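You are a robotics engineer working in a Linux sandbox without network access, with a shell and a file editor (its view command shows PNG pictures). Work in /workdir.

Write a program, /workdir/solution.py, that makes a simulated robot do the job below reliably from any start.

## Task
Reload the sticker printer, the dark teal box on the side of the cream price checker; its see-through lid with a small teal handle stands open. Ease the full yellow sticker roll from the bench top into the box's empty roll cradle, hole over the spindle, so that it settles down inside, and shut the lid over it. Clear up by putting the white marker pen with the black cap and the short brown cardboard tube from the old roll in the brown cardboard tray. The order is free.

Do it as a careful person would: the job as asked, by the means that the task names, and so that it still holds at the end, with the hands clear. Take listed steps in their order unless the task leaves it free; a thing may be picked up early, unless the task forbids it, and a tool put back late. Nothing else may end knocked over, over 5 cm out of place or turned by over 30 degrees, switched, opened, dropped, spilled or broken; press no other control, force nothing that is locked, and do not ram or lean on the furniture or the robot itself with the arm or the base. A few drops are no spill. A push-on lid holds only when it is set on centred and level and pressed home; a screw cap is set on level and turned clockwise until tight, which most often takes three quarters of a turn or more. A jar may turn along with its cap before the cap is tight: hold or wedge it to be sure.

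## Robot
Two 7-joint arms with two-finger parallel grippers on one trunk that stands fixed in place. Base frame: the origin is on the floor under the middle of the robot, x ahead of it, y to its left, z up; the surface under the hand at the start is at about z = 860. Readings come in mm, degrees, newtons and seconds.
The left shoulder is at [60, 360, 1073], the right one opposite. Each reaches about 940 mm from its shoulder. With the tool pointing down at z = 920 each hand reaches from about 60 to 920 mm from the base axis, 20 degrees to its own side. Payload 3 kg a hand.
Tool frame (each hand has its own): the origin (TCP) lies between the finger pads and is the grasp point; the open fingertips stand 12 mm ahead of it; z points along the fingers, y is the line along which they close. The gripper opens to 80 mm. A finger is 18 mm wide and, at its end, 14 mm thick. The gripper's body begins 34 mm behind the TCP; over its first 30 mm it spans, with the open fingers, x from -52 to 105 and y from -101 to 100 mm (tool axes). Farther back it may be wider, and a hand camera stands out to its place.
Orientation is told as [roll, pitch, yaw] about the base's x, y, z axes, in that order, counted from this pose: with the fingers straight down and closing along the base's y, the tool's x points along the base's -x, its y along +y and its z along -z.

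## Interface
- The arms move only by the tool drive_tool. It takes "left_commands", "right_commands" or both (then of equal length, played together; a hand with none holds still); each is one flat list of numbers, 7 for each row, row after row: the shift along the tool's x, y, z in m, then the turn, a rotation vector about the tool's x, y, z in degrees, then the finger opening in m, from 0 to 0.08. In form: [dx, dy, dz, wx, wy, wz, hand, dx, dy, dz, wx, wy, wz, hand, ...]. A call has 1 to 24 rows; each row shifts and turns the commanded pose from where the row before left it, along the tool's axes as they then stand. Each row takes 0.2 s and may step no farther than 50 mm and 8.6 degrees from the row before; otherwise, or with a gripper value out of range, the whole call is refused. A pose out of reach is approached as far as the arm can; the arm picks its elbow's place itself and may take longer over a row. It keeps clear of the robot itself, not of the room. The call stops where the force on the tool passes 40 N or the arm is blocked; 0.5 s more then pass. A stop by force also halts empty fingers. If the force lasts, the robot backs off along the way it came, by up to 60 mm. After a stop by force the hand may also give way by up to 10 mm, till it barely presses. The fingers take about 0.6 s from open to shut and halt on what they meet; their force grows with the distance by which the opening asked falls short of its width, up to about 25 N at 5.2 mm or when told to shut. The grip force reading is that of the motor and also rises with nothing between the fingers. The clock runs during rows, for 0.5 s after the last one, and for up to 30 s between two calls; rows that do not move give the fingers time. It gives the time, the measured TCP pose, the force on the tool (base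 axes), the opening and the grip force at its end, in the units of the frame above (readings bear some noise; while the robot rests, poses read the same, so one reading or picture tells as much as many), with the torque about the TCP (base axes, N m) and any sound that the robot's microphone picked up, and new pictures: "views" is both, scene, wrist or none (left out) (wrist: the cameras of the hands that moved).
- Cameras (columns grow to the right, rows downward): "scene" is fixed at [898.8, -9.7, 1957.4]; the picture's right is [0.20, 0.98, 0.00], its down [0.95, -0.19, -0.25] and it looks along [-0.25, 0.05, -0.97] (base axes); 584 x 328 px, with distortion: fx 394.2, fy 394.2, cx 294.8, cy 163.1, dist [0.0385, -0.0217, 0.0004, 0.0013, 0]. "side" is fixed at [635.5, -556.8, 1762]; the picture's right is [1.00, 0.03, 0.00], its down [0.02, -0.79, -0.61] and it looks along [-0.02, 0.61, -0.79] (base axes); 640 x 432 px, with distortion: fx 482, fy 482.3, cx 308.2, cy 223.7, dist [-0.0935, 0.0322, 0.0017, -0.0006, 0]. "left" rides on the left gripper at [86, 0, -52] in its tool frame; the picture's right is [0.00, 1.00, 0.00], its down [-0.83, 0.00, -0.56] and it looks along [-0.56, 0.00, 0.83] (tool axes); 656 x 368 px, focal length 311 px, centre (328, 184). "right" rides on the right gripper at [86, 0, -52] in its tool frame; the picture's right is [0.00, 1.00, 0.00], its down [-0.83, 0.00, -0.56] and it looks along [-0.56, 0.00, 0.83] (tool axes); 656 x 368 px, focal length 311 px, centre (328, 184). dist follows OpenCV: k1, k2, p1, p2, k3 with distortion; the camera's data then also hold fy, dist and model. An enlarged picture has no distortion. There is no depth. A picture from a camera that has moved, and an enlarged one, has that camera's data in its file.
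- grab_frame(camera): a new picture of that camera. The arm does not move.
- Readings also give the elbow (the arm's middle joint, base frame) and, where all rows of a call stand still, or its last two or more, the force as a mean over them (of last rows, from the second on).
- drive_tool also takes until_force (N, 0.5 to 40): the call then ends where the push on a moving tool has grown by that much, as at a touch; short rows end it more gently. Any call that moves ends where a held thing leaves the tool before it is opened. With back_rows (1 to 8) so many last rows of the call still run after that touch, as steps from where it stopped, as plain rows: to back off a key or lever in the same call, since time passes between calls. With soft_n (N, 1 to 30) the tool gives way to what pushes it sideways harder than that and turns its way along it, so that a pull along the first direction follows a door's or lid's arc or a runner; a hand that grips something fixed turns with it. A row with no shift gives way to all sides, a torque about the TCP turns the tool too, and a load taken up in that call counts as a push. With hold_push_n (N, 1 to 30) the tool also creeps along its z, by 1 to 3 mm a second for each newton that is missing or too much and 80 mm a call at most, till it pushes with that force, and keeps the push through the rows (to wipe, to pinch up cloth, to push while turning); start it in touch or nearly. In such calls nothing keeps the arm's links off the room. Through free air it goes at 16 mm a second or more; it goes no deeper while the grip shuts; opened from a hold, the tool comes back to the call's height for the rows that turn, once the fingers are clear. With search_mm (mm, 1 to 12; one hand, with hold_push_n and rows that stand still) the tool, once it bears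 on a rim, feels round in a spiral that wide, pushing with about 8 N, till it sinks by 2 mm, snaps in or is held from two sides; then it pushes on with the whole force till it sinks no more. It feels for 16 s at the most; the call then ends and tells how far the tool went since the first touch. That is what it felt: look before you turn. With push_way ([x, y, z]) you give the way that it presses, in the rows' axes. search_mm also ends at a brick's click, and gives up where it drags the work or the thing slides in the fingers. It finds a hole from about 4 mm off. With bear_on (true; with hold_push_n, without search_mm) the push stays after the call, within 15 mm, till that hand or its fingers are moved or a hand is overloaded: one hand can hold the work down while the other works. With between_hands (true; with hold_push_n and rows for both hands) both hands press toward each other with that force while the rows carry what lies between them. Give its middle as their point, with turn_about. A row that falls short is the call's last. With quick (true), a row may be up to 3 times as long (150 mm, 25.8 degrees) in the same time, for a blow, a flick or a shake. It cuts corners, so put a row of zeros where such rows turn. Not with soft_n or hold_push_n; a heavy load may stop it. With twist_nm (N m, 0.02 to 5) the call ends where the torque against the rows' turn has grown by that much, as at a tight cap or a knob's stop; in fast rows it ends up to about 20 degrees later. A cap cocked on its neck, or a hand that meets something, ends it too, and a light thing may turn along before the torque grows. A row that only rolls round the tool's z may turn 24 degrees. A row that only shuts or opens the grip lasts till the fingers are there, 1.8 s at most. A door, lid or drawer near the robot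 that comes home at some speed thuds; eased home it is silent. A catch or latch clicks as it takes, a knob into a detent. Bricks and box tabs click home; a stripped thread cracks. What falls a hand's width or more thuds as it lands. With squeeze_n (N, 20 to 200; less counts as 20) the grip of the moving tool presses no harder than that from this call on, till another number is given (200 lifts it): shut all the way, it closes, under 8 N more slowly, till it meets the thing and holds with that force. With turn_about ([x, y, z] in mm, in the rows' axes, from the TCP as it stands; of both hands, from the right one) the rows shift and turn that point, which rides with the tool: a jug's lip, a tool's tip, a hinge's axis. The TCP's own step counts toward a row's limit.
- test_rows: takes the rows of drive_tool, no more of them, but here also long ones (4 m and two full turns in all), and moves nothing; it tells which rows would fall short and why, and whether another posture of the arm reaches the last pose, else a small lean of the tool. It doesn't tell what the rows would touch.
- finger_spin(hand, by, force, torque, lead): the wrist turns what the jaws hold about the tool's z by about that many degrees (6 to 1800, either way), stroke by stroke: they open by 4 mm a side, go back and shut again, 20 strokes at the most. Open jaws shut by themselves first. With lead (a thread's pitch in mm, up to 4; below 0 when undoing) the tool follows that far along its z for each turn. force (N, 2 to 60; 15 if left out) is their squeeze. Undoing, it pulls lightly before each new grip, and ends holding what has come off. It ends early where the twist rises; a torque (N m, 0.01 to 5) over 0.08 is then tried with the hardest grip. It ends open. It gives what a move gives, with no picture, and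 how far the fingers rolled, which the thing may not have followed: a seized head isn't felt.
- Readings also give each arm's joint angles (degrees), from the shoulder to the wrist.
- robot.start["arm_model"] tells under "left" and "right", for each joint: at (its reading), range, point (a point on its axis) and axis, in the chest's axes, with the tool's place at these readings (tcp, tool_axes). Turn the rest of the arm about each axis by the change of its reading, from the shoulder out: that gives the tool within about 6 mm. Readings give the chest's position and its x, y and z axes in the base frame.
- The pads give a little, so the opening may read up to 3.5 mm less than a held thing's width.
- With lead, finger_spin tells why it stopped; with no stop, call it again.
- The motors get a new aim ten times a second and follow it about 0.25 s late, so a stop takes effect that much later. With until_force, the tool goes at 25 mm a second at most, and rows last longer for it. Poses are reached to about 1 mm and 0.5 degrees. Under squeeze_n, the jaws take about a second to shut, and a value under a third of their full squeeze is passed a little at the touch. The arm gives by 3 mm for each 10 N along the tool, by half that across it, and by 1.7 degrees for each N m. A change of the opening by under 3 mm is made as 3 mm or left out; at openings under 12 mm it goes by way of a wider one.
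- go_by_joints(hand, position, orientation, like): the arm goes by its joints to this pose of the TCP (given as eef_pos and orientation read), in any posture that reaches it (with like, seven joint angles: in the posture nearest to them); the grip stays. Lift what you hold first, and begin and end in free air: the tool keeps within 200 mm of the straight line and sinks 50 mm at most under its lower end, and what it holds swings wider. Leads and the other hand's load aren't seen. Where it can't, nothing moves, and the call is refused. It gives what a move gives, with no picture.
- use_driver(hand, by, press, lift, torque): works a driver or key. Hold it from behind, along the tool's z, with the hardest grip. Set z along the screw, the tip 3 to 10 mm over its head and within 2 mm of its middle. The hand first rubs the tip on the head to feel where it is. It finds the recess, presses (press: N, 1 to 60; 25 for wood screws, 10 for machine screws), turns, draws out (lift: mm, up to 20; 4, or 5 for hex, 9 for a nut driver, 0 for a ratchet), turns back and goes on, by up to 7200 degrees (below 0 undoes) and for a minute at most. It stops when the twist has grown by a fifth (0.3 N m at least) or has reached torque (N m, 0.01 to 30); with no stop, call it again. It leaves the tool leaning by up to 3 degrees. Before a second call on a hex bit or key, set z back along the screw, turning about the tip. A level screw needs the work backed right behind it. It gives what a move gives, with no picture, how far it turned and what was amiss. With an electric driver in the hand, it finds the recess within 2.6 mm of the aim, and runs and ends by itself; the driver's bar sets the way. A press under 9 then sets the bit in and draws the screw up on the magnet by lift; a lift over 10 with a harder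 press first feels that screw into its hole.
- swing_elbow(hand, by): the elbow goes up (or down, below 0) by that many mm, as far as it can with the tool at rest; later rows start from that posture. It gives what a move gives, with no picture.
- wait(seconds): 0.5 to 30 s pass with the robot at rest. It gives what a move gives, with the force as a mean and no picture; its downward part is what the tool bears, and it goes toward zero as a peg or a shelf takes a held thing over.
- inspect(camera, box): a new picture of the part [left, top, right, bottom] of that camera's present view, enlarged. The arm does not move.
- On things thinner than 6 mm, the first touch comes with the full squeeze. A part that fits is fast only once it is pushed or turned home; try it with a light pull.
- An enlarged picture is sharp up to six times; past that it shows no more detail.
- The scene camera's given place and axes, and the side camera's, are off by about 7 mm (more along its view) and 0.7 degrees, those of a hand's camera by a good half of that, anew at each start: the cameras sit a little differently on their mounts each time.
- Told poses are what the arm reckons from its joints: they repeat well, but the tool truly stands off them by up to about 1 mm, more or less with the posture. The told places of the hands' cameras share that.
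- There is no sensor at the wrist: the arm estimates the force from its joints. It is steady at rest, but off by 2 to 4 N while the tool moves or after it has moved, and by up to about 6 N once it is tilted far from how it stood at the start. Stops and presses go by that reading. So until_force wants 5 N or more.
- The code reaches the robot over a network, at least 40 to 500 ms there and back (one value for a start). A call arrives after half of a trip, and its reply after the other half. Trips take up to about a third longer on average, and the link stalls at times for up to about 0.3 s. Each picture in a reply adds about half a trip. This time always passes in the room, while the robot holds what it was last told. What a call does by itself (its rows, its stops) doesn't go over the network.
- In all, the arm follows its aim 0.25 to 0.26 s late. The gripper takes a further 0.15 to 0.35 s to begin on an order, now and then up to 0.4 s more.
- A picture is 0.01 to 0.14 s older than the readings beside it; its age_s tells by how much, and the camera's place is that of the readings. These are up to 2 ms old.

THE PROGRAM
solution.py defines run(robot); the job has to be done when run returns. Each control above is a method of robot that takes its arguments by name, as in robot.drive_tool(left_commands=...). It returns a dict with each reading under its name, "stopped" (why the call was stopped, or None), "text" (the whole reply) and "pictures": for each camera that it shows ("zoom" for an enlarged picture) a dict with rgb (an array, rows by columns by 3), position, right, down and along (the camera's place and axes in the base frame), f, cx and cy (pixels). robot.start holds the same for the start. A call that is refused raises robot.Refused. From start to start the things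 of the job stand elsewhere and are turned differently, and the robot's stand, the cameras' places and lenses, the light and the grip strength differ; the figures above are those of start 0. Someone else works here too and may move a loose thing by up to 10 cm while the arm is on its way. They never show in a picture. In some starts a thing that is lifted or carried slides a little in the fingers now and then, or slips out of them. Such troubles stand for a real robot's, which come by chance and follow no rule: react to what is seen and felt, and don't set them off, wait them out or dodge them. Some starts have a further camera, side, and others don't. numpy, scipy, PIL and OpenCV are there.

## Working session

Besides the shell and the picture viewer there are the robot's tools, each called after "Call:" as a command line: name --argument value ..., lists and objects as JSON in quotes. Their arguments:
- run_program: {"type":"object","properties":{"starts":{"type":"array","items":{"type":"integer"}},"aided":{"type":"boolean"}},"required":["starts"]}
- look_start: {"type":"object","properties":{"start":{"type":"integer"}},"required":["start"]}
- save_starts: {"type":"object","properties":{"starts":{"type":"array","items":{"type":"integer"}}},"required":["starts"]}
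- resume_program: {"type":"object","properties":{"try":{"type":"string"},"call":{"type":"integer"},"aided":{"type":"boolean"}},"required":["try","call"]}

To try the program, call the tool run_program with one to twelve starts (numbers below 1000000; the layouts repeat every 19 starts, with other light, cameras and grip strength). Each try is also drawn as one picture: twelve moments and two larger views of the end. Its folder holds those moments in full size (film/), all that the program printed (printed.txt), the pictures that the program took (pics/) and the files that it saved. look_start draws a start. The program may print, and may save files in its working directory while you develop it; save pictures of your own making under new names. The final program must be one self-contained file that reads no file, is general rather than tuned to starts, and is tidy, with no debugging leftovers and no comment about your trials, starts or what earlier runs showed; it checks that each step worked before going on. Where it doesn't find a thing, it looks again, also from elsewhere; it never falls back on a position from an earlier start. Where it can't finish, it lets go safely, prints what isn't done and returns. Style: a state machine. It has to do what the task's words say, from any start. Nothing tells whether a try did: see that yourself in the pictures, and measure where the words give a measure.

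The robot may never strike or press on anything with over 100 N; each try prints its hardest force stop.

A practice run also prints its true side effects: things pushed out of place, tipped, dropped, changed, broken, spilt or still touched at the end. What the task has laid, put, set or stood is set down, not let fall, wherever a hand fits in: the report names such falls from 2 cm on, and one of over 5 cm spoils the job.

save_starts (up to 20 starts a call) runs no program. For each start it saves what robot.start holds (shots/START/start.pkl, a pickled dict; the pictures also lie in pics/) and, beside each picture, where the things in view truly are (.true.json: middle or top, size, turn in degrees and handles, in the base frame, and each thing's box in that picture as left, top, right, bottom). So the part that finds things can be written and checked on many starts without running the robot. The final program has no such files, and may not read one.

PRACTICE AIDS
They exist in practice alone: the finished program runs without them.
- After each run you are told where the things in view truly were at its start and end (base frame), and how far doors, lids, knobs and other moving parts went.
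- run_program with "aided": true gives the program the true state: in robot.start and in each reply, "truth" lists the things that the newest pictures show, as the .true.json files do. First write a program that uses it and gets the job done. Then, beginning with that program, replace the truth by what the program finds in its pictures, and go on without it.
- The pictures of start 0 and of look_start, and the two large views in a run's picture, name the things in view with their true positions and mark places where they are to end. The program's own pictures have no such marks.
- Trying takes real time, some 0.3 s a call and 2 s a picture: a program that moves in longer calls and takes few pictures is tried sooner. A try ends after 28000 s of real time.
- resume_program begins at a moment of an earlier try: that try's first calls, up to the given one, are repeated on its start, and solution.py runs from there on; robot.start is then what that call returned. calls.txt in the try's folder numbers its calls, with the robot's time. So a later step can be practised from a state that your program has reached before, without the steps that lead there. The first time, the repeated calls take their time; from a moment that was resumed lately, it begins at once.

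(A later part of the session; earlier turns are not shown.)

```bash
cd /workdir/dev && cat src/a_head.py src/c_plan.py
```

```text
"""Reload the sticker printer and clear the marker pen and the old tube into the tray.

The hand cameras find everything.  A state machine (class Job) picks the next
open part of the job, does it, checks it and goes back to look again whenever
something was moved, slipped or did not work.  Lengths are mm, angles degrees.
"""
import itertools
from collections import Counter
from contextlib import suppress
from dataclasses import dataclass, replace
from functools import lru_cache

import cv2
import numpy as np
from scipy.ndimage import maximum_filter1d
from scipy.optimize import least_squares
from scipy.spatial.transform import Rotation

# ---------------------------------------------------------------- dimensions

BENCH = 860.0
UP = np.array([0.0, 0.0, 1.0])

CYLINDERS = {"roll": (26.0, 44.0), "tube": (13.5, 44.0), "pen": (9.0, 135.0)}  # radius, length
PEN_CAP, PEN_PLUG = 48.7, 8.2
PEN_CONTRASTS = np.array([0.75, 0.2, 0.15, 0.45, 0.35])  # least steps in brightness, see pen_contrasts
TRAY, TRAY_WALL = np.array([215.0, 150.0, 55.0]), 3.0
SPONGE, SPONGE_FOAM = np.array([90.0, 60.0, 32.0]), 24.0  # its green pad lies on the foam

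# The printer's frame lies on the bench under the spindle, x towards the buttons.
SPINDLE_RADIUS, SPINDLE_TOP = 9.0, 77.0
CRADLE_FLOOR, CRADLE_RIM = 45.0, 96.0
GREEN_BUTTON, RED_BUTTON = np.array([69.5, 7.0, 155.0]), np.array([125.5, 7.0, 155.0])
HINGE, LID_OPEN = np.array([0.0, -49.0, 99.0]), 105.0
HANDLE_ARM, HANDLE_LEAD = 95.7, 12.4  # the handle's bar: distance from the hinge, angle ahead of the lid
PRINTER_BLOCKS = (  # x from, x to, y from, y to, top
    (-90, 178, -62, 105, 4),      # base plate
    (-88, -37, -56, 62, 56),      # battery and its dock
    (-37, 37, -52, 58, 96),       # printer box
    (-29, 29, 58, 102, 32),       # sticker chute
    (37, 161, -52, 62, 156),      # price checker
    (-37, 37, -98, -47, 208),     # open lid
)

# Boxes (low corner, high corner) in the tool frame; a finger's y counts from its pad.
FINGER = (((-9, 0, -9), (9, 14, 10.5)), ((-10.5, 7, -36), (10.5, 25, -9)))
HAND = (
    ((-19, -102, -105), (19, 102, -34)),   # body
    ((-53, -16, -81), (-28, 16, -44)),     # counterweight
    ((66, -16, -84), (105, 16, -49)),      # camera
    ((-46, -46, -200), (46, 46, -105)),    # wrist
)
CAMERA_AT = np.array([86.0, 0.0, -52.0])
CAMERA_AXES = np.array([[0, 1, 0], [-0.827, 0, -0.5622], [-0.5622, 0, 0.827]])
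PAD_OUTLINE = np.array([  # a pad's outline as the hand's camera sees it
    [6.8, 10.3, 10.3], [6.8, -0.3, 10.2], [3.2, 0, 10.7], [2.7, 0, 8.7], [-1.8, 0, 10.8],
    [-5.7, 0, 9.6], [-7.6, 0, 5.1], [-3.6, 0, 0.3], [-7.4, 0, 0.0], [-7.5, 0, -6.1]])

SHOULDER = np.array([60.0, 360.0, 1073.0])  # the left one
FLANGE, WRIST_OFFSET, REACH = 207.0, 88.0, 710.0
WIND = (-22.0, 270.0)  # what the last joint allows, see wind()

GRIP_DEPTH = {"roll": -1.5, "tube": 7.0}  # the TCP below the top of a standing item
TIP_GAP = 2.0                             # the fingertips above the bench
RELEASE = 10.0                            # how much wider than an item the fingers open to let go
GENTLE_FALL, MOST_FALL = 17.5, 40.0       # how far an item's middle may sink when it is let go
SLANT = {"roll": 22.0, "tube": 6.0, "pen": 30.0}  # how far off its resting pose an item may be let go
ROOM = {(10, 22): 0, (6, 16): 5, (4, 10): 14, (2, 8): 30}  # (gap to other things, spare opening): cost

OPEN, HOVER, TOUCH = 80.0, 45.0, 7.0      # opening; height from which the hand feels its way down; force (N)
GRIP = {"roll": (0, 200), "tube": (23, 20), "pen": (0, 200)}  # opening asked, most squeeze: the tube is frail
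TILTS = np.arange(-25, 56, 5)
CAMERA_TILT = 34.0                        # the tilt at which the camera looks straight down
SEAT_HEADING, SEAT_TILT = -33.0, 45.0     # the hand passes between the price checker and the open lid
LID_HEADING, LID_POSTURE = -180.0, [30, 15, -30, 100, 8, 72, 0]  # the elbow stays on the bench's side
FINGERS_ON_RIM, FINGERS_ON_HANDLE = 13.5, 13.5  # the TCP above what the fingers then rest on
NUDGES = np.array([[0, 0], [0, 0], [2.5, 0], [-2.5, 0], [0, 2.5], [0, -2.5]])

REST = {"left": np.array([520.0, 360, 1220, 25, 0, 15]),
        "right": np.array([540.0, -180, 1230, -10, 0, 15])}  # its elbow keeps away from the shelves
ALOFT = 1165.0  # a TCP height at which the arm may swing by its joints
STAGING = {"left": np.array([660.0, 270, ALOFT]), "right": np.array([680.0, -20, ALOFT])}
CALIBRATION_POSES = np.array([[700, 90, 1060, 0, 0, 34], [640, 160, 1060, 0, 0, 34], [760, 20, 1100, 0, 0, 34.0]])
PRINTER_LOOKS = ((720, -230, 0), (760, -310, 0), (660, -160, 0), (820, -200, 0))
# In the printer's frame:
TRAY_LOOKS = ((240, 375, 0), (300, 400, 0), (160, 350, 0))
BENCH_LOOKS = ((30, 400, 0), (240, 450, 0), (60, 220, 0), (-70, 470, 0), (-40, 30, 0), (250, 220, 0))
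WORK_AREA = np.array([[-162, -140], [450, 590]])
PRINTER_MIDDLE, PRINTER_HALF = np.array([44, 3]), np.array([134, 102])
HANDY = np.array([30.0, 360.0, 0])
TRAY_CHECKS = ((0, 0, 0), (-55, -20, 0), (50, 20, 0))  # in the tray's frame
CRADLE_CHECKS = ((30, 135), (50, 140), (15, 145))      # the TCP behind and above the spindle's top

MOST_TRIES, MOST_STEPS = 10, 350
PARTS = {"roll": "the roll isn't in the cradle", "lid": "the lid isn't shut",
         "pen": "the pen isn't in the tray", "tube": "the tube isn't in the tray"}


# ------------------------------------------------------------------- helpers

def heading(angle):
    return np.array([np.cos(np.radians(angle)), np.sin(np.radians(angle)), 0.0])


def bearing(vector):
    return float(np.degrees(np.arctan2(vector[1], vector[0])))


def wrap(angle):
    return (angle + 180.0) % 360.0 - 180.0


def about_z(angle):
    return np.column_stack([heading(angle), heading(angle + 90), UP])


def apart(a, b):
    """Distance between two places, seen from above."""
    return float(np.hypot(a[0] - b[0], a[1] - b[1]))


def within(radius, centre):
    """A test for places that lie this close to a centre, seen from above."""
    return lambda places: np.linalg.norm(places[..., :2] - centre[:2], axis=-1) < radius


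def ramp(values, zero, one):
    return np.clip((values - zero) / (one - zero), 0, 1)


def grid(*ranges):
    return np.stack(np.meshgrid(*ranges, indexing="ij"), axis=-1).reshape(-1, len(ranges)).astype(float)


def corners(low, high):
    return np.array(list(itertools.product(*zip(low, high))), float)


def box_of(size, base=0.0):
    """Corners of an upright box round the z axis, from this height to its top."""
    return corners((-size[0] / 2, -size[1] / 2, base), size * [0.5, 0.5, 1])


def circle(radius, count):
    angles = np.arange(count) * 2 * np.pi / count
    return radius * np.column_stack([np.cos(angles), np.sin(angles), np.zeros(count)])


def climb(score, start, steps, halvings=5):
    """Pattern search for a maximum; returns the place and its score."""
    best, steps = np.array(start, float), np.array(steps, float)
    top = score(best)
    for _ in range(halvings):
        for _ in range(12):
            trials = best + np.vstack([np.diag(steps), -np.diag(steps)])
            scores = [score(trial) for trial in trials]
            if max(scores) <= top:
                break
            best, top = trials[int(np.argmax(scores))], max(scores)
        steps = steps / 2
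    return best, top


@dataclass
class Block:
    """A box-like thing, or the printer: its foot point and heading."""
    foot: np.ndarray
    yaw: float

    def to_base(self, points):
        return np.asarray(points, float) @ about_z(self.yaw).T + self.foot

    def to_local(self, points):
        return (np.asarray(points, float) - self.foot) @ about_z(self.yaw)


@dataclass
class Item:
    """The roll, the tube or the pen: a cylinder that stands or lies."""
    name: str
    centre: np.ndarray
    yaw: float = 0.0
    standing: bool = False

    @property
    def radius(self):
        return CYLINDERS[self.name][0]

    @property
    def length(self):
        return CYLINDERS[self.name][1]

    @property
    def axis(self):
        return UP if self.standing else heading(self.yaw)

    @property
    def half_height(self):
        return self.length / 2 if self.standing else self.radius

    def surface(self, rings=2):
        ring = circle(self.radius, 20)
        if not self.standing:
            ring = ring[:, ::-1] @ about_z(self.yaw).T
        steps = np.linspace(-0.5, 0.5, rings) * self.length
        return self.centre + np.vstack([ring + step * self.axis for step in steps])



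# ------------------------------------------------------------------ planning
# A pose is [x, y, z, heading, lean, tilt]: the fingers tilt from straight down towards the heading,
# where the camera is, and the whole hand leans sideways about it.

def axes_of(poses):
    angles = np.asarray(poses, float)[..., 3:] * [1, 1, -1]
    return Rotation.from_euler("ZXY", angles, degrees=True).as_matrix() * [1, -1, -1]


def raised(pose, height):
    return pose + np.array([0, 0, height, 0, 0, 0])


def skin(low, high, spacing):
    """Points on the faces of a box."""
    points = grid(*(np.linspace(a, b, int(np.ceil((b - a) / spacing)) + 1) for a, b in zip(low, high)))
    return points[((points == low) | (points == high)).any(axis=1)]


@lru_cache(maxsize=None)
def hand_points(opening):
    finger = np.vstack([skin(low, high, 5) for low, high in FINGER]) + [0, opening / 2, 0]
    body = [skin(low, high, spacing) for (low, high), spacing in zip(HAND, (8, 8, 8, 16))]
    return np.vstack([finger, finger * [1, -1, 1], *body])


def stretch(side, poses):
    """Least distance from the shoulder to the wrist's centre."""
    fingers = axes_of(poses)[..., 2]
    flange = poses[..., :3] - FLANGE * fingers - SHOULDER * [1, side, 1]
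    along = (flange * fingers).sum(axis=-1)
    return np.hypot(along, np.sqrt((flange ** 2).sum(axis=-1) - along ** 2) - WRIST_OFFSET)


def wind(side, poses):
    """How far the hand is turned outward from the line of the arm."""
    line = np.degrees(np.arctan2(poses[..., 1] - side * SHOULDER[1], poses[..., 0] - SHOULDER[0]))
    return side * (poses[..., 3] - line)


def strain(side, poses):
    """Cost of awkward poses; infinite beyond the arm's reach."""
    far, turned = stretch(side, poses), wind(side, poses)
    cost = 0.3 * np.maximum(far - REACH + 25, 0) + 0.03 * np.abs(turned) + 0.1 * np.maximum(turned - 200, 0)
    return np.where((far < REACH) & (turned > WIND[0]) & (turned < WIND[1]), cost, np.inf)


class Relief:
    """The height of everything on the bench, on a grid."""
    CELL, LOW, SIZE = 2.0, np.array([300.0, -760.0]), (700, 500)

    def __init__(self, shapes, target=()):
        self.others, self.target, self.grown = self.draw(shapes), self.draw(target), {}

    def draw(self, shapes):
        heights = np.full(self.SIZE, BENCH, np.float32)
        for shape in sorted(shapes, key=lambda points: points[:, 2].max()):
            cells = np.round((shape[:, :2] - self.LOW) / self.CELL * 16).astype(np.int32)
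            cv2.fillConvexPoly(heights, cv2.convexHull(cells), float(shape[:, 2].max()), shift=4)
        return heights

    def heights(self, margin):
        if margin not in self.grown:
            disc = cv2.getStructuringElement(cv2.MORPH_ELLIPSE, (2 * int(margin / self.CELL) + 1,) * 2)
            grown = cv2.dilate(self.others, disc)
            self.grown[margin] = np.maximum(grown + margin / 2 * (grown > BENCH + 2 * TRAY_WALL), self.target)
        return self.grown[margin]

    def lowest(self, poses, points, margin):
        """For each pose, the TCP height at which these points of the tool come down on something."""
        heights, result = self.heights(margin), [np.zeros(0)]
        for first in range(0, len(poses), 200):
            some = poses[first:first + 200]
            offsets = (axes_of(some) @ points.T).astype(np.float32)
            cells = (offsets[:, :2] + (some[:, :2] - self.LOW)[..., None].astype(np.float32)) / self.CELL + 0.5
            columns, rows = (np.clip(cells[:, k].astype(np.int32), 0, self.SIZE[1 - k] - 1) for k in (0, 1))
            result.append((heights[rows, columns] - offsets[:, 2]).max(axis=1))
        return np.concatenate(result)


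@dataclass
class Load:
    """An item as it sits between the fingers, in the tool frame."""
    name: str
    centre: np.ndarray
    axis: np.ndarray

    @property
    def width(self):
        return 2 * CYLINDERS[self.name][0]

    def points(self):
        radius, length = CYLINDERS[self.name]
        ring = circle(radius, 16)[:, [0, 1]] @ np.array([np.cross(self.axis, [0, 1, 0]), [0, 1, 0]])
        steps = np.linspace(-0.5, 0.5, int(length / 7) + 2) * length
        return self.centre + np.vstack([ring + step * self.axis for step in steps])

    def landed(self, pose, floor):
        """The item as it will rest when it is let go at this pose."""
        axes = axes_of(pose)
        axis = axes @ self.axis
        item = Item(self.name, pose[:3] + axes @ self.centre, bearing(axis), self.name != "pen" and abs(axis[2]) > 0.8)
        return replace(item, centre=np.append(item.centre[:2], floor + item.half_height))


@dataclass
class Grasp:
    pose: np.ndarray
    opening: float
    load: Load
    cost: float


def grasp_poses(side, item, tilts):
    """Poses round an item, the angle by which the closing fingers will turn it, and their costs."""
    if item.standing:
        facing, tilt = grid(np.arange(-300, 300, 10), tilts).T
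        lean = skew = along = 0 * tilt
    else:
        slim = item.name == "pen"
        offsets = (-52, -42, -30, -15, 0, 15, 30, 42, 52) if slim else (-12, 0, 12)
        skews, leans = (np.arange(-40, 41, 10), np.arange(-12, 13, 4)) if slim else ((-10, 0, 10), (0,))
        half_turns, skew, along, lean, tilt = grid(range(-2, 3), skews, offsets, leans, tilts).T
        facing = wrap(item.yaw) + 180 * half_turns + skew
    poses = np.column_stack([item.centre + along[:, None] * heading(item.yaw), facing, lean, tilt])
    if item.standing:
        poses[:, 2] += item.length / 2 - GRIP_DEPTH[item.name]
    cost = strain(side, poses) + 0.016 * skew ** 2 + 0.004 * along ** 2 + 0.17 * lean ** 2 + 0.08 * np.abs(tilt - 25)
    order = np.argsort(cost)[:np.isfinite(cost).sum()]
    return poses[order], skew[order], cost[order]


def in_hand(item, pose, skew):
    """The item in the tool frame once the fingers have closed on it and squared it up."""
    axes, squared = axes_of(pose), about_z(skew)
    centre = squared @ (item.centre - pose[:3]) @ axes
    axis = squared @ item.axis @ axes * [1, 0, 1]
    return Load(item.name, centre * [1, 0, 1], axis / np.linalg.norm(axis))


def plan_grasps(side, item, shapes, tilts):
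    """Ways to come straight down on an item and take it, the best first."""
    relief, others = Relief(shapes, [item.surface()]), Relief(shapes)
    poses, skews, costs = grasp_poses(side, item, tilts)
    widths = (2 * item.radius + 18 * np.abs(np.sin(np.radians(skews)))) / np.cos(np.radians(skews))
    grasps, untried = [], np.ones(len(poses), bool)
    for (margin, spare), penalty in ROOM.items():
        untried &= costs + penalty < min([grasp.cost for grasp in grasps], default=np.inf) + 25
        openings = np.minimum(2 * np.ceil((widths + spare - np.abs(poses[:, 4]) * spare / 30) / 2), 80)
        for opening in np.unique(openings[untried]):
            chosen = np.flatnonzero(untried & (openings == opening))
            trials, hand = poses[chosen], hand_points(opening)
            tips = (axes_of(trials)[:, 2] @ hand[hand[:, 2] > 5].T).min(axis=1)
            trials[:, 2] = np.maximum(trials[:, 2], BENCH + TIP_GAP - tips)
            free = relief.lowest(trials, hand, margin) <= trials[:, 2] - 1
            for k, pose in zip(chosen[free], trials[free]):
                load = in_hand(item, pose, skews[k])
                if not skews[k] or others.lowest(pose[None], load.points(), 4)[0] < pose[2] + 12:
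                    grasps.append(Grasp(pose, opening, load, costs[k] + penalty))
                    untried[k] = False
    return sorted(grasps, key=lambda grasp: grasp.cost)


class Spots:
    """The poses at which a hand may let go of an item over some places."""

    def __init__(self, side, name, places, costs, shapes, most_fall):
        self.side, self.floor, self.relief, self.most_fall = side, places[0, 2], Relief(shapes), most_fall
        turns = grid(side * np.arange(-60, 241, 15), [0], np.arange(-20, 56, 5))
        poses = np.column_stack([np.repeat(places + 40 * UP, len(turns), axis=0), np.tile(turns, (len(places), 1))])
        reached = np.isfinite(strain(side, poses))
        self.poses, self.costs = poses[reached], np.repeat(costs, len(turns))[reached]
        self.upward = axes_of(self.poses)[:, 2]
        self.hand_needs = self.relief.lowest(self.poses, hand_points(2 * CYLINDERS[name][0] + RELEASE), 6) + TIP_GAP

    def best(self, load, upright):
        """The pose from which this load comes to rest most gently, and its cost."""
        radius, length = CYLINDERS[load.name]
        points = load.points()
        rise = np.minimum(np.abs(self.upward @ load.axis), 1)
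        slant = np.degrees(np.arccos(rise) if upright else np.arcsin(rise))
        touch = self.floor - (self.upward @ points.T).min(axis=1)
        poses = self.poses.copy()
        poses[:, 2] = np.maximum(self.hand_needs, touch)
        fall = poses[:, 2] + self.upward @ load.centre - self.floor - (length / 2 if upright else radius)
        cost = self.costs + strain(self.side, poses) + 0.1 * slant + 0.5 * fall + 2 * np.maximum(fall - 14, 0)
        if upright:
            cost += 1.5 * slant + 2 * (poses[:, 2] - touch)
        cost[(slant > SLANT[load.name]) | (fall > self.most_fall)] = np.inf
        order = np.argsort(cost)[:min(1200, np.isfinite(cost).sum())]
        room = np.full(len(order), np.inf)
        for margin, penalty in ((6, 14), (12, 4), (20, 0)):
            room[self.relief.lowest(poses[order], points[::3], margin) <= touch[order] + 1] = penalty
        if not np.isfinite(room).any():
            return None, np.inf
        best = np.argmin(cost[order] + room)
        return poses[order[best]], cost[order[best]] + room[best]


def plan_transfers(grasps, spots, upright):
    """Pairs of a grasp and a pose to let go at, the best first."""
    plans, known = [], {}
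    for grasp in grasps:
        seat = tuple(np.round(np.append(grasp.load.centre / 6, grasp.load.axis * 20)))
        if len(known) >= (60 if plans else 400) or grasp.cost > min([plan[0] for plan in plans], default=np.inf) - 2:
            break
        if seat not in known:
            known[seat] = spots.best(grasp.load, upright)
            release, cost = known[seat]
            if release is not None:
                plans.append((grasp.cost + cost, grasp, release))
    return [plan[1:] for plan in sorted(plans, key=lambda plan: plan[0])]
```

```bash
cd /workdir/dev && cat src/e_job.py
```

```text
# ----------------------------------------------------------------------- job

class Job:
    """The state machine: each state does one step and returns the next state."""

    def __init__(self, robot):
        self.robot = robot
        self.left, self.right = Arm(robot, "left"), Arm(robot, "right")
        self.printer = self.tray = self.sponge = None
        self.items = dict.fromkeys(CYLINDERS)
        self.done, self.tries = set(), Counter()
        self.arm = self.name = self.goal = self.grasp = None

    def run(self):
        state = self.prepare
        for _ in range(MOST_STEPS):
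            try:
                state = state()
            except (Mishap, self.robot.Refused) as trouble:
                print(f"{state.__name__}: {trouble}")
                state = self.recover if state != self.recover else self.choose
            if state is None:
                break
        self.withdraw()
        undone = [text for name, text in PARTS.items() if name not in self.done]
        print("Not done: " + "; ".join(undone) if undone else "The job is done.")

    # ---- what is known of the bench

    def printer_shapes(self):
        blocks = PRINTER_BLOCKS[:-1] if "lid" in self.done else PRINTER_BLOCKS
        return [self.printer.to_base(corners((x0, y0, 0), (x1, y1, top))) for x0, x1, y0, y1, top in blocks]

    def tray_shapes(self):
        (x, y, z), wall = TRAY * [0.5, 0.5, 1], TRAY_WALL
        boxes = (((-x, -y, 0), (x, y, wall)), ((-x, -y, 0), (wall - x, y, z)), ((x - wall, -y, 0), (x, y, z)),
                 ((-x, -y, 0), (x, wall - y, z)), ((-x, y - wall, 0), (x, y, z)))
        return [self.tray.to_base(corners(low, high)) for low, high in boxes]

    def shapes(self, but=None):
        """Everything that stands on the bench, as sets of points."""
        shapes = [item.surface() for name, item in self.items.items() if item is not None and name != but]
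        shapes += self.printer_shapes() if self.printer else []
        shapes += self.tray_shapes() if self.tray else []
        return shapes + ([self.sponge.to_base(box_of(SPONGE))] if self.sponge else [])

    def travel(self, arm, pose):
        other = self.left if arm is self.right else self.right
        relief = Relief(self.shapes())
        other.rest(relief)
        arm.travel(pose, relief)

    def on_bench(self, places):
        local = self.printer.to_local(places)[..., :2]
        return ((local > WORK_AREA[0]) & (local < WORK_AREA[1])).all(axis=-1)

    def in_tray(self, places):
        return (np.abs(self.tray.to_local(places)[..., :2]) < TRAY[:2] / 2).all(axis=-1)

    def loose(self, places):
        """Whether these places are on the open bench."""
        beside = (np.abs(self.printer.to_local(places)[..., :2] - PRINTER_MIDDLE) > PRINTER_HALF).any(axis=-1)
        return self.on_bench(places) & beside & (self.tray is None or ~self.in_tray(places))

    def hiding(self, arm, name):
        """The shapes that may hide this item from the arm's camera."""
        shapes = self.printer_shapes()[1:]
        shapes += [block.to_base(box_of(size)) for block, size in ((self.tray, TRAY), (self.sponge, SPONGE)) if block]
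        if name == "tube" and self.items["roll"] is not None:
            shapes.append(self.items["roll"].surface())
        if arm.load is not None:
            shapes.append(arm.pose[:3] + arm.load.points() @ axes_of(arm.pose).T)
        return shapes

    def look(self, arm):
        """Takes a picture and brings what is known up to date with it."""
        view = arm.view()
        held = [] if arm.load is None else self.hiding(arm, None)[-1:]
        known = view.without(held + [item.surface() for item in self.items.values() if item])
        tray = find_block(view, view.brown, known, box_of(TRAY), self.on_bench)
        if tray or (self.tray and tray_was_moved(view, known, self.tray)):
            self.tray = tray
        self.sponge = find_block(view, view.green, known, box_of(SPONGE, SPONGE_FOAM), self.on_bench) or self.sponge
        for name, finder in (("roll", find_roll), ("tube", find_tube), ("pen", find_pen)):
            if name in self.done:
                self.items[name] = self.find_packed(view, name) or self.items[name]
            elif arm.load is None or arm.load.name != name:
                known = view.without(self.hiding(arm, name))
                old, new = self.items[name], finder(view, known, self.loose)
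                if old is None or any(item and view.shows(item.surface(5), known) > 0.85 for item in (old, new)):
                    self.items[name] = new
        return view

    def look_at(self, arm, place, height):
        """Looks down on a place, from higher up where the hand would not be clear of what stands there."""
        pose = arm.above(place, height)
        clear = Relief(self.shapes()).lowest(pose[None], hand_points(OPEN), 14)[0] + 25
        self.travel(arm, raised(pose, max(clear - pose[2], 0)))
        return self.look(arm)

    def find_packed(self, view, name):
        """The pen or the tube in the tray."""
        if self.tray is None or name == "roll":
            return None
        finder = find_pen if name == "pen" else find_packed_tube
        return finder(view, view.clear, self.in_tray, BENCH + TRAY_WALL)

    def find_tray(self, arm):
        for spot in TRAY_LOOKS:
            if self.tray is not None:
                return
            self.look_at(arm, self.printer.to_base(spot), 390)
        if self.tray is None:
            raise Mishap("the tray isn't to be seen")

    # ---- getting ready

    def prepare(self):
        """Brings both arms to rest, calibrates their cameras and finds the printer."""
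        self.tries["start"] += 1
        for arm in (self.left, self.right):
            arm.move(np.append(REST[arm.name][:3], arm.pose[3:]))
            arm.move(np.append(REST[arm.name][:4], [0, 0]), REST[arm.name])
            arm.rest_joints = arm.joints
        for arm in (self.right, self.left):
            fits = []
            for pose in CALIBRATION_POSES:
                self.travel(arm, pose)
                fits.append(calibrate(arm.picture(), arm.gap))
                if fits[-1][1] > 0.45:
                    break
            arm.mount = max(fits, key=lambda fit: fit[1])[0]
            if arm is self.right:
                self.find_printer()
        return self.survey

    def find_printer(self):
        for spot in PRINTER_LOOKS:
            self.travel(self.right, self.right.above(np.array(spot), 400 + 30 * self.tries["start"]))
            self.printer = find_printer(self.right.view())
            if self.printer is not None:
                return
        raise Mishap("the printer isn't to be seen")

    def survey(self):
        self.find_tray(self.left)
        self.look_at(self.left, self.printer.to_base(BENCH_LOOKS[0]), 390)
        return self.choose

    def choose(self):
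        """Picks the next part of the job, leaving for later what is hard to get at."""
        todo = [name for name in ("pen", "tube", "roll") if name not in self.done and self.tries[name] < MOST_TRIES]
        if self.printer is None or self.left.mount is None:
            return self.prepare if self.tries["start"] < 3 else None
        if "roll" in self.done and "lid" not in self.done and self.tries["lid"] < 3:
            return self.shut_lid
        if not todo:
            return None
        self.name = min(todo, key=lambda name: self.tries[name] // 2 + (name == "pen" and self.crowded(name)))
        self.tries[self.name] += 1
        item = self.items[self.name]
        if item is None:
            return self.search
        return self.check_tray if self.name != "roll" and self.tray and self.in_tray(item.centre) else self.aim

    def crowded(self, name):
        item = self.items[name]
        grasps = plan_grasps(1, item, self.shapes(but=name), TILTS) if item else []
        return not grasps or grasps[0].cost > 15

    def search(self):
        """Looks for a missing item from one place after the other."""
        for spot in BENCH_LOOKS:
            arm = self.left if spot[1] > 100 else self.right
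            self.look_at(arm, self.printer.to_base(spot), 390 - 50 * (self.tries[self.name] % 3))
            if self.items[self.name] is not None:
                return self.aim
        return self.check_cradle if self.name == "roll" else self.check_tray

    # ---- taking an item

    def aim(self):
        """Looks at the item from straight above until it lies still, then plans what to do with it."""
        self.find_tray(self.left)
        arm = self.right if self.name == "roll" else self.left
        for _ in range(6):
            before = self.items[self.name]
            if before is None:
                raise Mishap(f"the {self.name} is gone from its place")
            self.look_at(arm, before.centre, 250 + 15 * (self.tries[self.name] // 2))
            if self.items[self.name] is not None and apart(self.items[self.name].centre, before.centre) < 8:
                return self.plan
        raise Mishap(f"the {self.name} doesn't lie still")

    def spots(self, arm, goal):
        if goal == "tray":
            places = self.tray.to_base(grid(np.arange(-84, 85, 12), np.arange(-48, 49, 12), [TRAY_WALL]))
            costs = 0.25 * np.abs(self.printer.to_local(places)[:, 1] - self.printer.to_local(self.tray.foot)[1]
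                                  - (24 if self.name == "pen" else -30))
        else:
            places = self.printer.to_base(HANDY + grid(np.arange(-60, 61, 20), np.arange(-120, 121, 20), [0]))
            costs = 0.1 * np.linalg.norm(places - self.printer.to_base(HANDY), axis=1)
        most_fall = GENTLE_FALL if self.tries[self.name] < MOST_TRIES / 2 else MOST_FALL
        return Spots(arm.side, self.name, places, costs, self.shapes(but=self.name), most_fall)

    def plan(self):
        """Takes the item to its goal if a hand can; otherwise to a handier place on the bench."""
        self.find_tray(self.left)
        item, shapes = self.items[self.name], self.shapes(but=self.name)
        if self.name == "roll":
            arms, goals = (self.right, self.left), [(self.right, "cradle")] if item.standing else []
        else:
            arms, goals = (self.left, self.right), [(self.left, "tray"), (self.right, "tray")]
        relief = Relief(self.shapes())
        for arm, goal in goals + [(arm, "bench") for arm in arms]:
            grasps = plan_grasps(arm.side, item, shapes, [SEAT_TILT] if goal == "cradle" else TILTS)
            if goal == "cradle":
                plans = [(grasp, None) for grasp in grasps]
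            else:
                plans = plan_transfers(grasps, self.spots(arm, goal), self.name == "roll" or item.standing)
            for grasp, _ in plans[:8]:
                way = arm.route(arm.pose, raised(grasp.pose, HOVER), relief, None)
                if arm.can_follow([*way, grasp.pose]):
                    self.arm, self.goal, self.grasp = arm, goal, grasp
                    return self.approach
        raise Mishap(f"no hand can get at the {self.name}")

    def approach(self):
        """Goes to just above the grasp and checks from there that the item is where it was."""
        arm, grasp, item = self.arm, self.grasp, self.items[self.name]
        clear = Relief(self.shapes()).lowest(grasp.pose[None], hand_points(OPEN), 8)[0] + 8
        self.travel(arm, raised(grasp.pose, max(HOVER, clear - grasp.pose[2])))
        view = arm.view()
        if self.name == "pen":
            seen = fit_pen(view, item)
        elif not item.standing:
            seen = item if still_lies(view, item) else None
        else:
            finder = find_roll if self.name == "roll" else find_tube
            seen = finder(view, view.without(self.hiding(arm, self.name)), within(30, item.centre))
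        if seen is None or apart(seen.centre, item.centre) > 5:
            self.items[self.name] = seen or item
            arm.move(raised(arm.pose, 40))
            self.look(arm)
            raise Mishap(f"the {self.name} is no longer where it was")
        turn = 0.0 if item.standing else wrap(2 * (seen.yaw - item.yaw)) / 2
        place = seen.centre + about_z(turn) @ (grasp.pose[:3] - item.centre)
        self.grasp = replace(grasp, pose=np.concatenate([place[:2], grasp.pose[2:]]))
        self.items[self.name] = replace(item, centre=seen.centre, yaw=item.yaw + turn)
        return self.take

    def take(self):
        arm, grasp = self.arm, self.grasp
        arm.fingers(grasp.opening)
        arm.move(raised(grasp.pose, arm.pose[2] - grasp.pose[2]))
        arm.drive(grasp.pose, step=8, until_force=TOUCH)
        if arm.measured[2] > grasp.pose[2] + 4:
            raise Mishap(f"the hand met something on its way down to the {self.name}")
        opening, squeeze = GRIP[self.name]
        arm.fingers(opening, squeeze_n=squeeze)
        if not arm.holds(self.name):
            arm.fingers(grasp.opening)
            raise Mishap(f"the fingers missed the {self.name}")
        arm.load, self.items[self.name] = grasp.load, None
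        arm.move(raised(arm.pose, 25), step=12)
        return self.seat_roll if self.goal == "cradle" else self.set_down

    # ---- putting it in its place

    def set_down(self):
        arm, load = self.arm, self.arm.load
        upright = self.name == "roll" or abs((axes_of(self.grasp.pose) @ load.axis)[2]) > 0.8
        for _ in range(4):
            self.find_tray(arm)
            spots, tray = self.spots(arm, self.goal), self.tray
            release, _ = spots.best(load, upright)
            if release is None:
                self.goal = "bench"
                continue
            self.travel(arm, raised(release, HOVER))
            self.look(arm)
            if self.goal == "tray" and (self.tray is None or apart(self.tray.foot, tray.foot) > 5):
                continue
            arm.drive(release, step=8, until_force=TOUCH)
            arm.check_hold()
            if arm.measured[2] < release[2] + 12:
                self.let_go(load.landed(arm.pose, spots.floor))
                return self.check_tray if self.goal == "tray" else self.choose
            arm.move(raised(release, HOVER))
        raise Mishap(f"there is no free place for the {self.name}")

    def let_go(self, landed):
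        arm = self.arm
        width, arm.load, self.items[self.name] = arm.load.width, None, landed
        arm.fingers(width + RELEASE)
        arm.move(raised(arm.pose, 60), step=15)
        arm.opening = OPEN

    def check_tray(self):
        for spot in TRAY_CHECKS:
            self.find_tray(self.left)
            item = self.find_packed(self.look_at(self.left, self.tray.to_base(spot), 300), self.name)
            if item is not None:
                self.items[self.name] = item
                self.done.add(self.name)
                return self.choose
        if self.items[self.name] is not None and not self.loose(self.items[self.name].centre):
            self.items[self.name] = None
        raise Mishap(f"the {self.name} isn't to be seen in the tray")

    def go_to_printer(self, pose):
        """Brings the right hand to a pose over the cradle, coming in from the bench's side."""
        if apart(self.right.pose, pose) > 70:
            self.travel(self.right, pose + np.append(110 * heading(self.printer.yaw + 90), [0, 0, 0]))
        self.right.move(pose)

    def seat_roll(self):
        """Sights the spindle past the roll, then lowers the roll over it until the fingers meet the rim."""
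        arm, length = self.arm, CYLINDERS["roll"][1]
        facing = self.printer.yaw + SEAT_HEADING
        for nudge in NUDGES:
            spindle = self.printer.to_base(SPINDLE_TOP * UP)
            sighting = np.append(spindle - 55 * heading(facing), [facing, 0, SEAT_TILT])
            sighting[2] = BENCH + CRADLE_RIM + length + 22
            self.go_to_printer(sighting)
            view = arm.view()
            seen = find_spindle(view, spindle)
            top = find_roll_top(view, view.clear, within(25, arm.measured), arm.measured[2], 20)
            if seen is None or top is None:
                break
            self.printer = replace(self.printer, foot=np.append(seen[:2], BENCH))
            hang = top - arm.measured[:3]
            over = np.concatenate([(seen - hang)[:2] + nudge, sighting[2:]])
            arm.move(over, step=15)
            seated = raised(over, BENCH + CRADLE_RIM + FINGERS_ON_RIM - over[2])
            arm.drive(raised(seated, -3), step=5, until_force=TOUCH)
            arm.check_hold()
            if arm.measured[2] + hang[2] - length < seen[2] - 6:
                self.let_go(None)
                return self.check_cradle
            arm.move(over, step=15)
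        self.goal = "bench"
        return self.set_down

    def check_cradle(self):
        spindle = self.printer.to_base(SPINDLE_TOP * UP)
        facing, height = self.printer.yaw + SEAT_HEADING, BENCH + CRADLE_FLOOR + CYLINDERS["roll"][1]
        for back, rise in CRADLE_CHECKS:
            self.go_to_printer(np.append(spindle - back * heading(facing) + rise * UP, [facing, 0, SEAT_TILT]))
            view = self.right.view()
            top = find_roll_top(view, view.clear, within(25, spindle), height, 20)
            if top is not None and apart(top, spindle) < 7 and top[2] < height + 13:
                self.items["roll"] = None
                self.done.add("roll")
                return self.choose
        raise Mishap("the roll isn't down in the cradle")

    # ---- the lid

    def by_handle(self, angle, aside, above):
        """The pose of the shut, upright fingers by the handle when the lid is open by this angle."""
        turn = np.radians(angle + HANDLE_LEAD)
        place = HINGE + [-2, HANDLE_ARM * np.cos(turn) + aside, HANDLE_ARM * np.sin(turn) + above]
        return np.append(self.printer.to_base(place), [self.printer.yaw + LID_HEADING, 0, 0])

    def shut_lid(self):
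        """Swings the lid over by its handle, eases it down from above and presses until its catch clicks."""
        arm = self.right
        self.tries["lid"] += 1
        behind = self.by_handle(LID_OPEN, -34, 0)
        relief = Relief(self.shapes())
        self.left.rest(relief)
        arm.swing(raised(behind, ALOFT - behind[2]), LID_POSTURE, relief)
        arm.fingers(0)
        arm.heard = ""
        arcs = ([behind], [self.by_handle(angle, -17.5, 0) for angle in np.arange(LID_OPEN, 41, -7)],
                [self.by_handle(42, -26, 24), self.by_handle(42, 0, 24)],
                [self.by_handle(angle, 0, FINGERS_ON_HANDLE) for angle in (42, 35, 28, 21, 14, 8, 3)])
        for arc in arcs:
            if arm.drive(*arc, step=8, until_force=25):
                raise Mishap("the lid doesn't swing")
        shut = self.by_handle(0, 0, FINGERS_ON_HANDLE)
        for _ in range(6):  # the arm gives, so each step presses about 8 N harder
            if "click" in arm.heard or arm.drive(raised(arm.pose, -2.5), step=1):
                break
        home = abs(arm.measured[2] - shut[2]) < 4
        arm.move(raised(shut, 70), step=20)
        if not home or "click" not in arm.heard:
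            raise Mishap("the lid's catch hasn't taken")
        self.done.add("lid")
        return self.choose

    # ---- trouble

    def recover(self):
        """Frees the hands after a mishap."""
        for arm in (self.left, self.right):
            self.put_back(arm)
            if arm.pose[2] < REST[arm.name][2] - 100:
                arm.drive(raised(arm.pose, 50), step=15)
            if arm.opening != OPEN:
                arm.fingers(OPEN)
        self.right.rest(Relief(self.shapes()))
        return self.choose

    def put_back(self, arm):
        """Sets what the arm still holds down where it was taken, or else on whatever is under it."""
        if arm.load is not None:
            with suppress(Mishap, self.robot.Refused):
                self.travel(arm, raised(self.grasp.pose, HOVER))
        if arm.load is not None:
            floor = Relief(self.shapes()).lowest(arm.pose[None], arm.load.points(), 0)[0]
            arm.drive(raised(arm.pose, min(floor - arm.pose[2], 0)), step=8, until_force=TOUCH)
            self.let_go(None)

    def withdraw(self):
        for arm in (self.right, self.left):
            try:
                self.put_back(arm)
                arm.rest(Relief(self.shapes()))
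            except (Mishap, self.robot.Refused) as trouble:
                print(f"withdraw: {trouble}")


def run(robot):
    Job(robot).run()
```

```bash
cd /workdir/dev && cat src/d_arm.py h.py t26.py t27.py lg.py mk.py dbg.txt
```

```text
# -------------------------------------------------------------------- motion

class Mishap(Exception):
    """A step did not work; the job looks again and retries."""


class Arm:
    """One arm: its pose, its fingers, its camera and what it holds."""

    def __init__(self, robot, name):
        self.robot, self.name, self.side = robot, name, 1 if name == "left" else -1
        self.mount = self.load = self.rest_joints = None
        self.opening, self.heard = OPEN, ""
        self.note(robot.start, np.array([[0, 0, 0, 180.0 * self.side, 0, 0]]))

    def note(self, reply, path):
        """Takes in the readings after a move along this path."""
        self.gap, self.joints = reply[self.name + "_finger_gap"], reply[self.name + "_joint angles"]
        self.heard += str(reply.get("heard") or "")
        self.lost = "left the tool" in str(reply.get("stopped"))
        axes = Rotation.from_euler("xyz", reply[self.name + "_orientation"], degrees=True).as_matrix() * [-1, 1, -1]
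        angles = Rotation.from_matrix(axes * [1, -1, -1]).as_euler("ZXY", degrees=True) * [1, 1, -1]
        near = path[np.abs(wrap(path[:, 3] - angles[0])).argmin(), 3]
        angles[0] = near + wrap(angles[0] - near)
        self.measured = np.append(reply[self.name + "_eef_pos"], angles)
        arrived = not reply.get("stopped") and (np.abs(self.measured - path[-1]) < [1.2] * 3 + [0.7] * 3).all()
        self.pose = path[-1].copy() if arrived else self.measured.copy()

    def rows(self, path):
        poses = np.vstack([self.pose, path])
        axes = axes_of(poses)
        shifts = np.einsum("ni,nij->nj", np.diff(poses[:, :3], axis=0), axes[:-1]) / 1000
        turns = Rotation.from_matrix(axes[:-1].transpose(0, 2, 1) @ axes[1:]).as_rotvec(degrees=True)
        return {self.name + "_commands":
                np.column_stack([shifts, turns, np.full(len(path), self.opening / 1000)]).ravel().tolist()}

    def drive(self, *targets, step=40.0, **options):
        """Straight moves through the targets; returns why the arm stopped early, or None."""
        path = [self.pose]
        for target in targets:
            change = target - path[-1]
            count = max(np.linalg.norm(change[:3]) / step, np.abs(change[3:]).sum() / 8.0, 1)
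            path.extend(np.linspace(path[-1], target, int(np.ceil(count)) + 1)[1:])
        for first in range(1, len(path), 24):
            part = np.array(path[first:first + 24])
            reply = self.robot.drive_tool(**self.rows(part), **options)
            self.note(reply, np.vstack([self.pose, part]))
            if reply["stopped"]:
                return reply["stopped"]
        return None

    def move(self, *targets, step=40.0):
        """A move through free air, which has to arrive."""
        for _ in range(3):
            stopped = self.drive(*targets, step=step)
            self.check_hold()
            if stopped:
                raise Mishap(f"the {self.name} arm was stopped: {stopped}")
            if np.array_equal(self.pose, targets[-1]):
                return
            targets = targets[-1:]
        if (np.abs(self.pose - targets[-1]) > 3).any():
            raise Mishap(f"the {self.name} arm fell short")

    def reachable(self, pose):
        """The pose, drawn in towards the shoulder as far as the arm's reach needs."""
        pose = pose.copy()
        inward = -heading(bearing(pose[:3] - SHOULDER * [1, self.side, 1]))
        pose[:3] += 1.1 * max(stretch(self.side, pose) - REACH, 0) * inward
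        return pose

    def route(self, start, target, relief, load):
        """A way to the target that passes over everything on the bench, and no higher than it has to."""
        count = int(max(apart(start, target) / 30, np.abs(target - start)[3:].sum() / 8)) + 1
        way = np.linspace(start, target, count + 1)
        way[1:-1] = np.reshape([self.reachable(pose) for pose in way[1:-1]], (-1, 6))
        points = hand_points(OPEN) if load is None else np.vstack([hand_points(load.width), load.points()])
        way[:, 2] = np.maximum(way[:, 2], maximum_filter1d(relief.lowest(way, points, 14) + 18, 3))
        return way

    def travel(self, target, relief):
        way = self.route(self.pose, target, relief, self.load)
        if way[0, 2] > self.pose[2] + 5:
            self.move(way[0], step=25)
        self.move(*way[1:], step=40 if self.load else 48)
        if way[-1, 2] > target[2]:
            self.move(target, step=25)

    def can_follow(self, way):
        some = np.array(way)[np.unique(np.linspace(0, len(way) - 1, 24).round().astype(int))]
        try:
            return "fall short" not in self.robot.test_rows(**self.rows(some))["text"]
        except self.robot.Refused:
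            return False

    def swing(self, target, posture, relief):
        """Rises over the open bench, then goes by the joints, so that the elbow ends in a known place."""
        if self.pose[2] < ALOFT - 15:
            self.travel(self.reachable(np.append(STAGING[self.name], self.pose[3:])), relief)
        angles = Rotation.from_matrix(axes_of(target) * [-1, 1, -1]).as_euler("xyz", degrees=True)
        try:
            reply = self.robot.go_by_joints(hand=self.name, position=target[:3].tolist(),
                                            orientation=angles.tolist(), like=list(posture))
        except self.robot.Refused:
            self.travel(target, relief)
            return
        self.note(reply, np.linspace(self.pose, target, 12))
        if reply["stopped"]:
            raise Mishap(f"the {self.name} arm was stopped: {reply['stopped']}")

    def rest(self, relief):
        """Back to the resting pose, out of the other arm's way."""
        if self.rest_joints is not None and np.abs(self.pose - REST[self.name]).max() > 3:
            self.swing(REST[self.name], self.rest_joints, relief)

    def fingers(self, opening, **options):
        self.opening = opening
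        self.drive(self.pose, **options)

    def holds(self, name):
        width = 2 * CYLINDERS[name][0]
        return not self.lost and max(width - 6, GRIP[name][0] + 1.3) < self.gap < width + 3

    def check_hold(self):
        if self.load is not None and not self.holds(self.load.name):
            name, self.load = self.load.name, None
            raise Mishap(f"the {name} slipped out of the fingers")

    def picture(self):
        return self.robot.grab_frame(camera=self.name)["pictures"][self.name]

    def view(self):
        return View(self.picture(), self.mount, self.gap)

    def above(self, place, height):
        """A pose from which the camera looks down on this place from this height."""
        shoulder = SHOULDER * [1, self.side, 1]
        tilt = np.interp(apart(place, shoulder) + height, (800, 950), (18, CAMERA_TILT))
        pose = np.array([0, 0, 0, 0.7 * bearing(place - shoulder), 0, tilt])
        sight = axes_of(pose) @ CAMERA_AXES[2]
        pose[:3] = np.append(place[:2], BENCH) + sight * height / sight[2] - axes_of(pose) @ CAMERA_AT
        return self.reachable(pose)
"offline harness: view(run,n) -> View; job with printer set"
import mk,pickle,re,numpy as np
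exec(mk.build())
np.set_printoptions(precision=1,suppress=True,linewidth=200)
def view(run,n):
    p=pickle.load(open(f'/workdir/runs/{run}/p{n:02d}.pkl','rb'))
    m=Mount(*p['mount']) if p['mount'] else calibrate(p,p['gap'])[0]
    v=View(p,m,p['gap']);v.pose=p['pose'];v.pic=p;return v
class FakeArm:
    load=None
    def __init__(s,v):s.v=v;s.pose=v.pose
    def view(s):return s.v
def job(run):
    j=Job.__new__(Job);j.tray=j.sponge=None;j.items=dict.fromkeys(CYLINDERS);j.done=set()
    j.printer=None
    for n in(2,3,4,5):
        j.printer=j.printer or find_printer(view(run,n))
    return j
def know(j): return ' '.join(f'{k}:{v and (v.centre.round(1).tolist(),round(float(v.yaw)),"S" if v.standing else "L")}' for k,v in j.items.items())+f' tray {j.tray and (j.tray.foot[:2].round(1).tolist(),round(float(j.tray.yaw),1))} sp {j.sponge and j.sponge.foot[:2]}'
def parse(nxt):
    "items and tray from a know line"
    t=re.sub(r'np.float64|array|[()\[\],]',' ',nxt);it={}
    for k in CYLINDERS:
        m=re.search(rf"'{k}':\s+([-\d.]+)\s+([-\d.]+)\s+([-\d.]+)\s+([-\d.]+)\s+(\w+)",t)
        it[k]=m and Item(k,np.array([float(m[i]) for i in(1,2,3)]),float(m[4]),m[5]=='True')
    m=re.search(r"tray\s+([-\d.]+)\s+([-\d.]+)\s+([-\d.]+)",t)
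    return it,m and Block(np.array([float(m[1]),float(m[2]),BENCH]),float(m[3]))
"planner: falls for pen in all logged situations"
from h import *
from idx import *
import time,types,sys
def fall(load,rel,floor): return (rel[:3]+axes_of(rel)@load.centre)[2]-floor-9
seen=set()
for run,n,arm,state,name,nxt in index(sys.argv[1] if len(sys.argv)>1 else '01[0147]*'):
    if state!='aim' or name!='pen' or 'know' not in nxt: continue
    it,tray=parse(nxt)
    if not it['pen'] or not tray: continue
    key=tuple((it['pen'].centre[:2]/15).round())
    if key in seen: continue
    seen.add(key)
    j=job(run);j.items,j.tray,j.name=it,tray,'pen';t0=time.time();out=[]
    for side in(1,-1):
        g=plan_grasps(side,it['pen'],j.shapes(but='pen'),TILTS)
        sp=j.spots(types.SimpleNamespace(side=side),'tray')
        p=plan_transfers(g,sp,False)
        if p:
            G,rel=p[0];out.append(f'side {side} g{G.pose[3:].round().tolist()} c{G.cost:.0f} rel{rel[3:].round().tolist()} fall {fall(G.load,rel,863):.0f} c{sp.best(G.load,False)[1]:.0f}')
            if fall(G.load,rel,863)<15:break
    print(run[1:3]+run[9:],it['pen'].centre[:2].round(),round(it['pen'].yaw),tray.foot[:2].round(),*out,f'{time.time()-t0:.1f}s')
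from h import *
from idx import *
import types
from collections import Counter
for run,n in(('017_start106',6),('017_start103',6),('010_start11',10)):
    nxt=[i for i in index(run) if i[1]==n][0][5];it,tray=parse(nxt)
    j=job(run);j.items,j.tray,j.name,j.tries=it,tray,'pen',Counter()
    for rep in range(3):
        pen=j.items['pen'];print(run,'pen',pen.centre,round(pen.yaw))
        for side,goal in((1,'tray'),(-1,'tray'),(1,'bench'),(-1,'bench')):
            sp=j.spots(types.SimpleNamespace(side=side),goal)
            p=plan_transfers(plan_grasps(side,pen,j.shapes(but='pen'),TILTS),sp,False)
            if p:break
        G,rel=p[0];print('  ',side,goal,G.pose,rel,(rel[:3]+axes_of(rel)@G.load.centre)[2]-sp.floor-9)
        if goal=='tray':break
        j.items['pen']=G.load.landed(rel,sp.floor)
import sys,re
# compact log: lg.py RUN [from-pattern] [n lines] ; moves only when notable or with -m
f=sys.argv[1];full='-m' in sys.argv;args=[a for a in sys.argv[2:] if a!='-m']
L=open(f'/workdir/runs/{f}/log.txt').read().split('\n')
if args: L=L[next(i for i,l in enumerate(L) if re.search(args[0],l)):]
out=[]
for l in L:
    l=re.sub(r'np.float64|array|dtype=float32|pose=|load=|Load|Grasp|name=|Block|Mount','',l);l=re.sub(r' +',' ',l).replace('[ ','[').replace('. ',' ').replace('.]',']').replace('True','S').replace('False','L').replace("'",'')
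    l=re.sub(r'(\.\d)\d+',r'\1',l)
    if l.startswith(' mv') and not full and not re.search('stopp|click|thud|ended',l): continue
    out.append(l[:230])
print('\n'.join(out[:int(args[1]) if len(args)>1 else 500]))
import glob,sys
def build(parts=None):
    return ''.join(open(f).read() for f in sorted(glob.glob('/workdir/dev/src/*.py')) if parts is None or f.split('/')[-1][0] in parts)
if __name__=='__main__':
    s=build()
    open('/workdir/dev/sol.py','w').write(s)
    open('/workdir/solution.py','w').write(s+''.join(open(f'/workdir/dev/{a}.txt').read() for a in sys.argv[1:]))


# ---- debugging layer (never part of the final file)
import pickle as _pk, time as _tm
_N=[0]; _LOG=open('log.txt','w')
def _log(*a):
    _LOG.write(' '.join(str(x) for x in a)+'\n'); _LOG.flush()
_print=print
def print(*a):
    _log('!!',*a); _print(*a)
np.set_printoptions(precision=1,suppress=True,linewidth=200)
_pic=Arm.picture
def _picture(self):
    p=_pic(self); _N[0]+=1
    d=dict(p); d.update(gap=self.gap,pose=self.measured,mount=self.mount and (self.mount.shift,self.mount.twist,self.mount.grey),hand=self.name)
    _pk.dump(d,open(f'p{_N[0]:02d}.pkl','wb')); _log('  pic',_N[0],self.name[0],self.measured)
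    return p
Arm.picture=_picture
_note=Arm.note
def _n(self,reply,path):
    _note(self,reply,path)
    _log('    mv',self.name[0],'t',reply['time_s'],path[-1],'err',self.measured-path[-1],'gap',self.gap,'G',reply[self.name+'_gripper_force'],'F',reply[self.name+'_contact_force'],'E',int(reply[self.name+'_elbow'][1]),'J',np.round(self.joints).astype(int).tolist(),reply.get('stopped') or '',reply.get('heard') or '')
Arm.note=_n
_cal=calibrate
def calibrate(p,g):
    r=_cal(p,g); _log('  cal',r); return r
_cf=Arm.can_follow
def _c(self,way):
    r=_cf(self,way)
    if not r: _log('  cannot follow',way[-1],stretch(self.side,way[-1]),wind(self.side,way[-1]))
    return r
Arm.can_follow=_c
def _wrap(name):
    f=getattr(Job,name)
    def g(self,*a):
        if name!='look': _log('STATE',name,self.name)
        r=f(self,*a)
        if name in('look','check_tray','approach'): _log('  know',{k:v and (v.centre.round(1).tolist(),round(float(v.yaw)),v.standing) for k,v in self.items.items()},'tray',self.tray and (self.tray.foot[:2],round(float(self.tray.yaw),1)),'sp',self.sponge and self.sponge.foot[:2])
        if name=='plan': _log('  plan',self.arm.name,self.goal,self.grasp)
        if name in('prepare','seat_roll'): _log('  printer',self.printer)
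        return r
    g.__name__=name; setattr(Job,name,g)
for _s in 'prepare survey choose search aim plan approach take set_down check_tray seat_roll check_cradle shut_lid recover look'.split(): _wrap(_s)
_frt=find_roll_top
def find_roll_top(v,k,w,h,sd=0.01):
    r=_frt(v,k,w,h,sd)
    if sd>1:_log('  rolltop',r)
    return r
```

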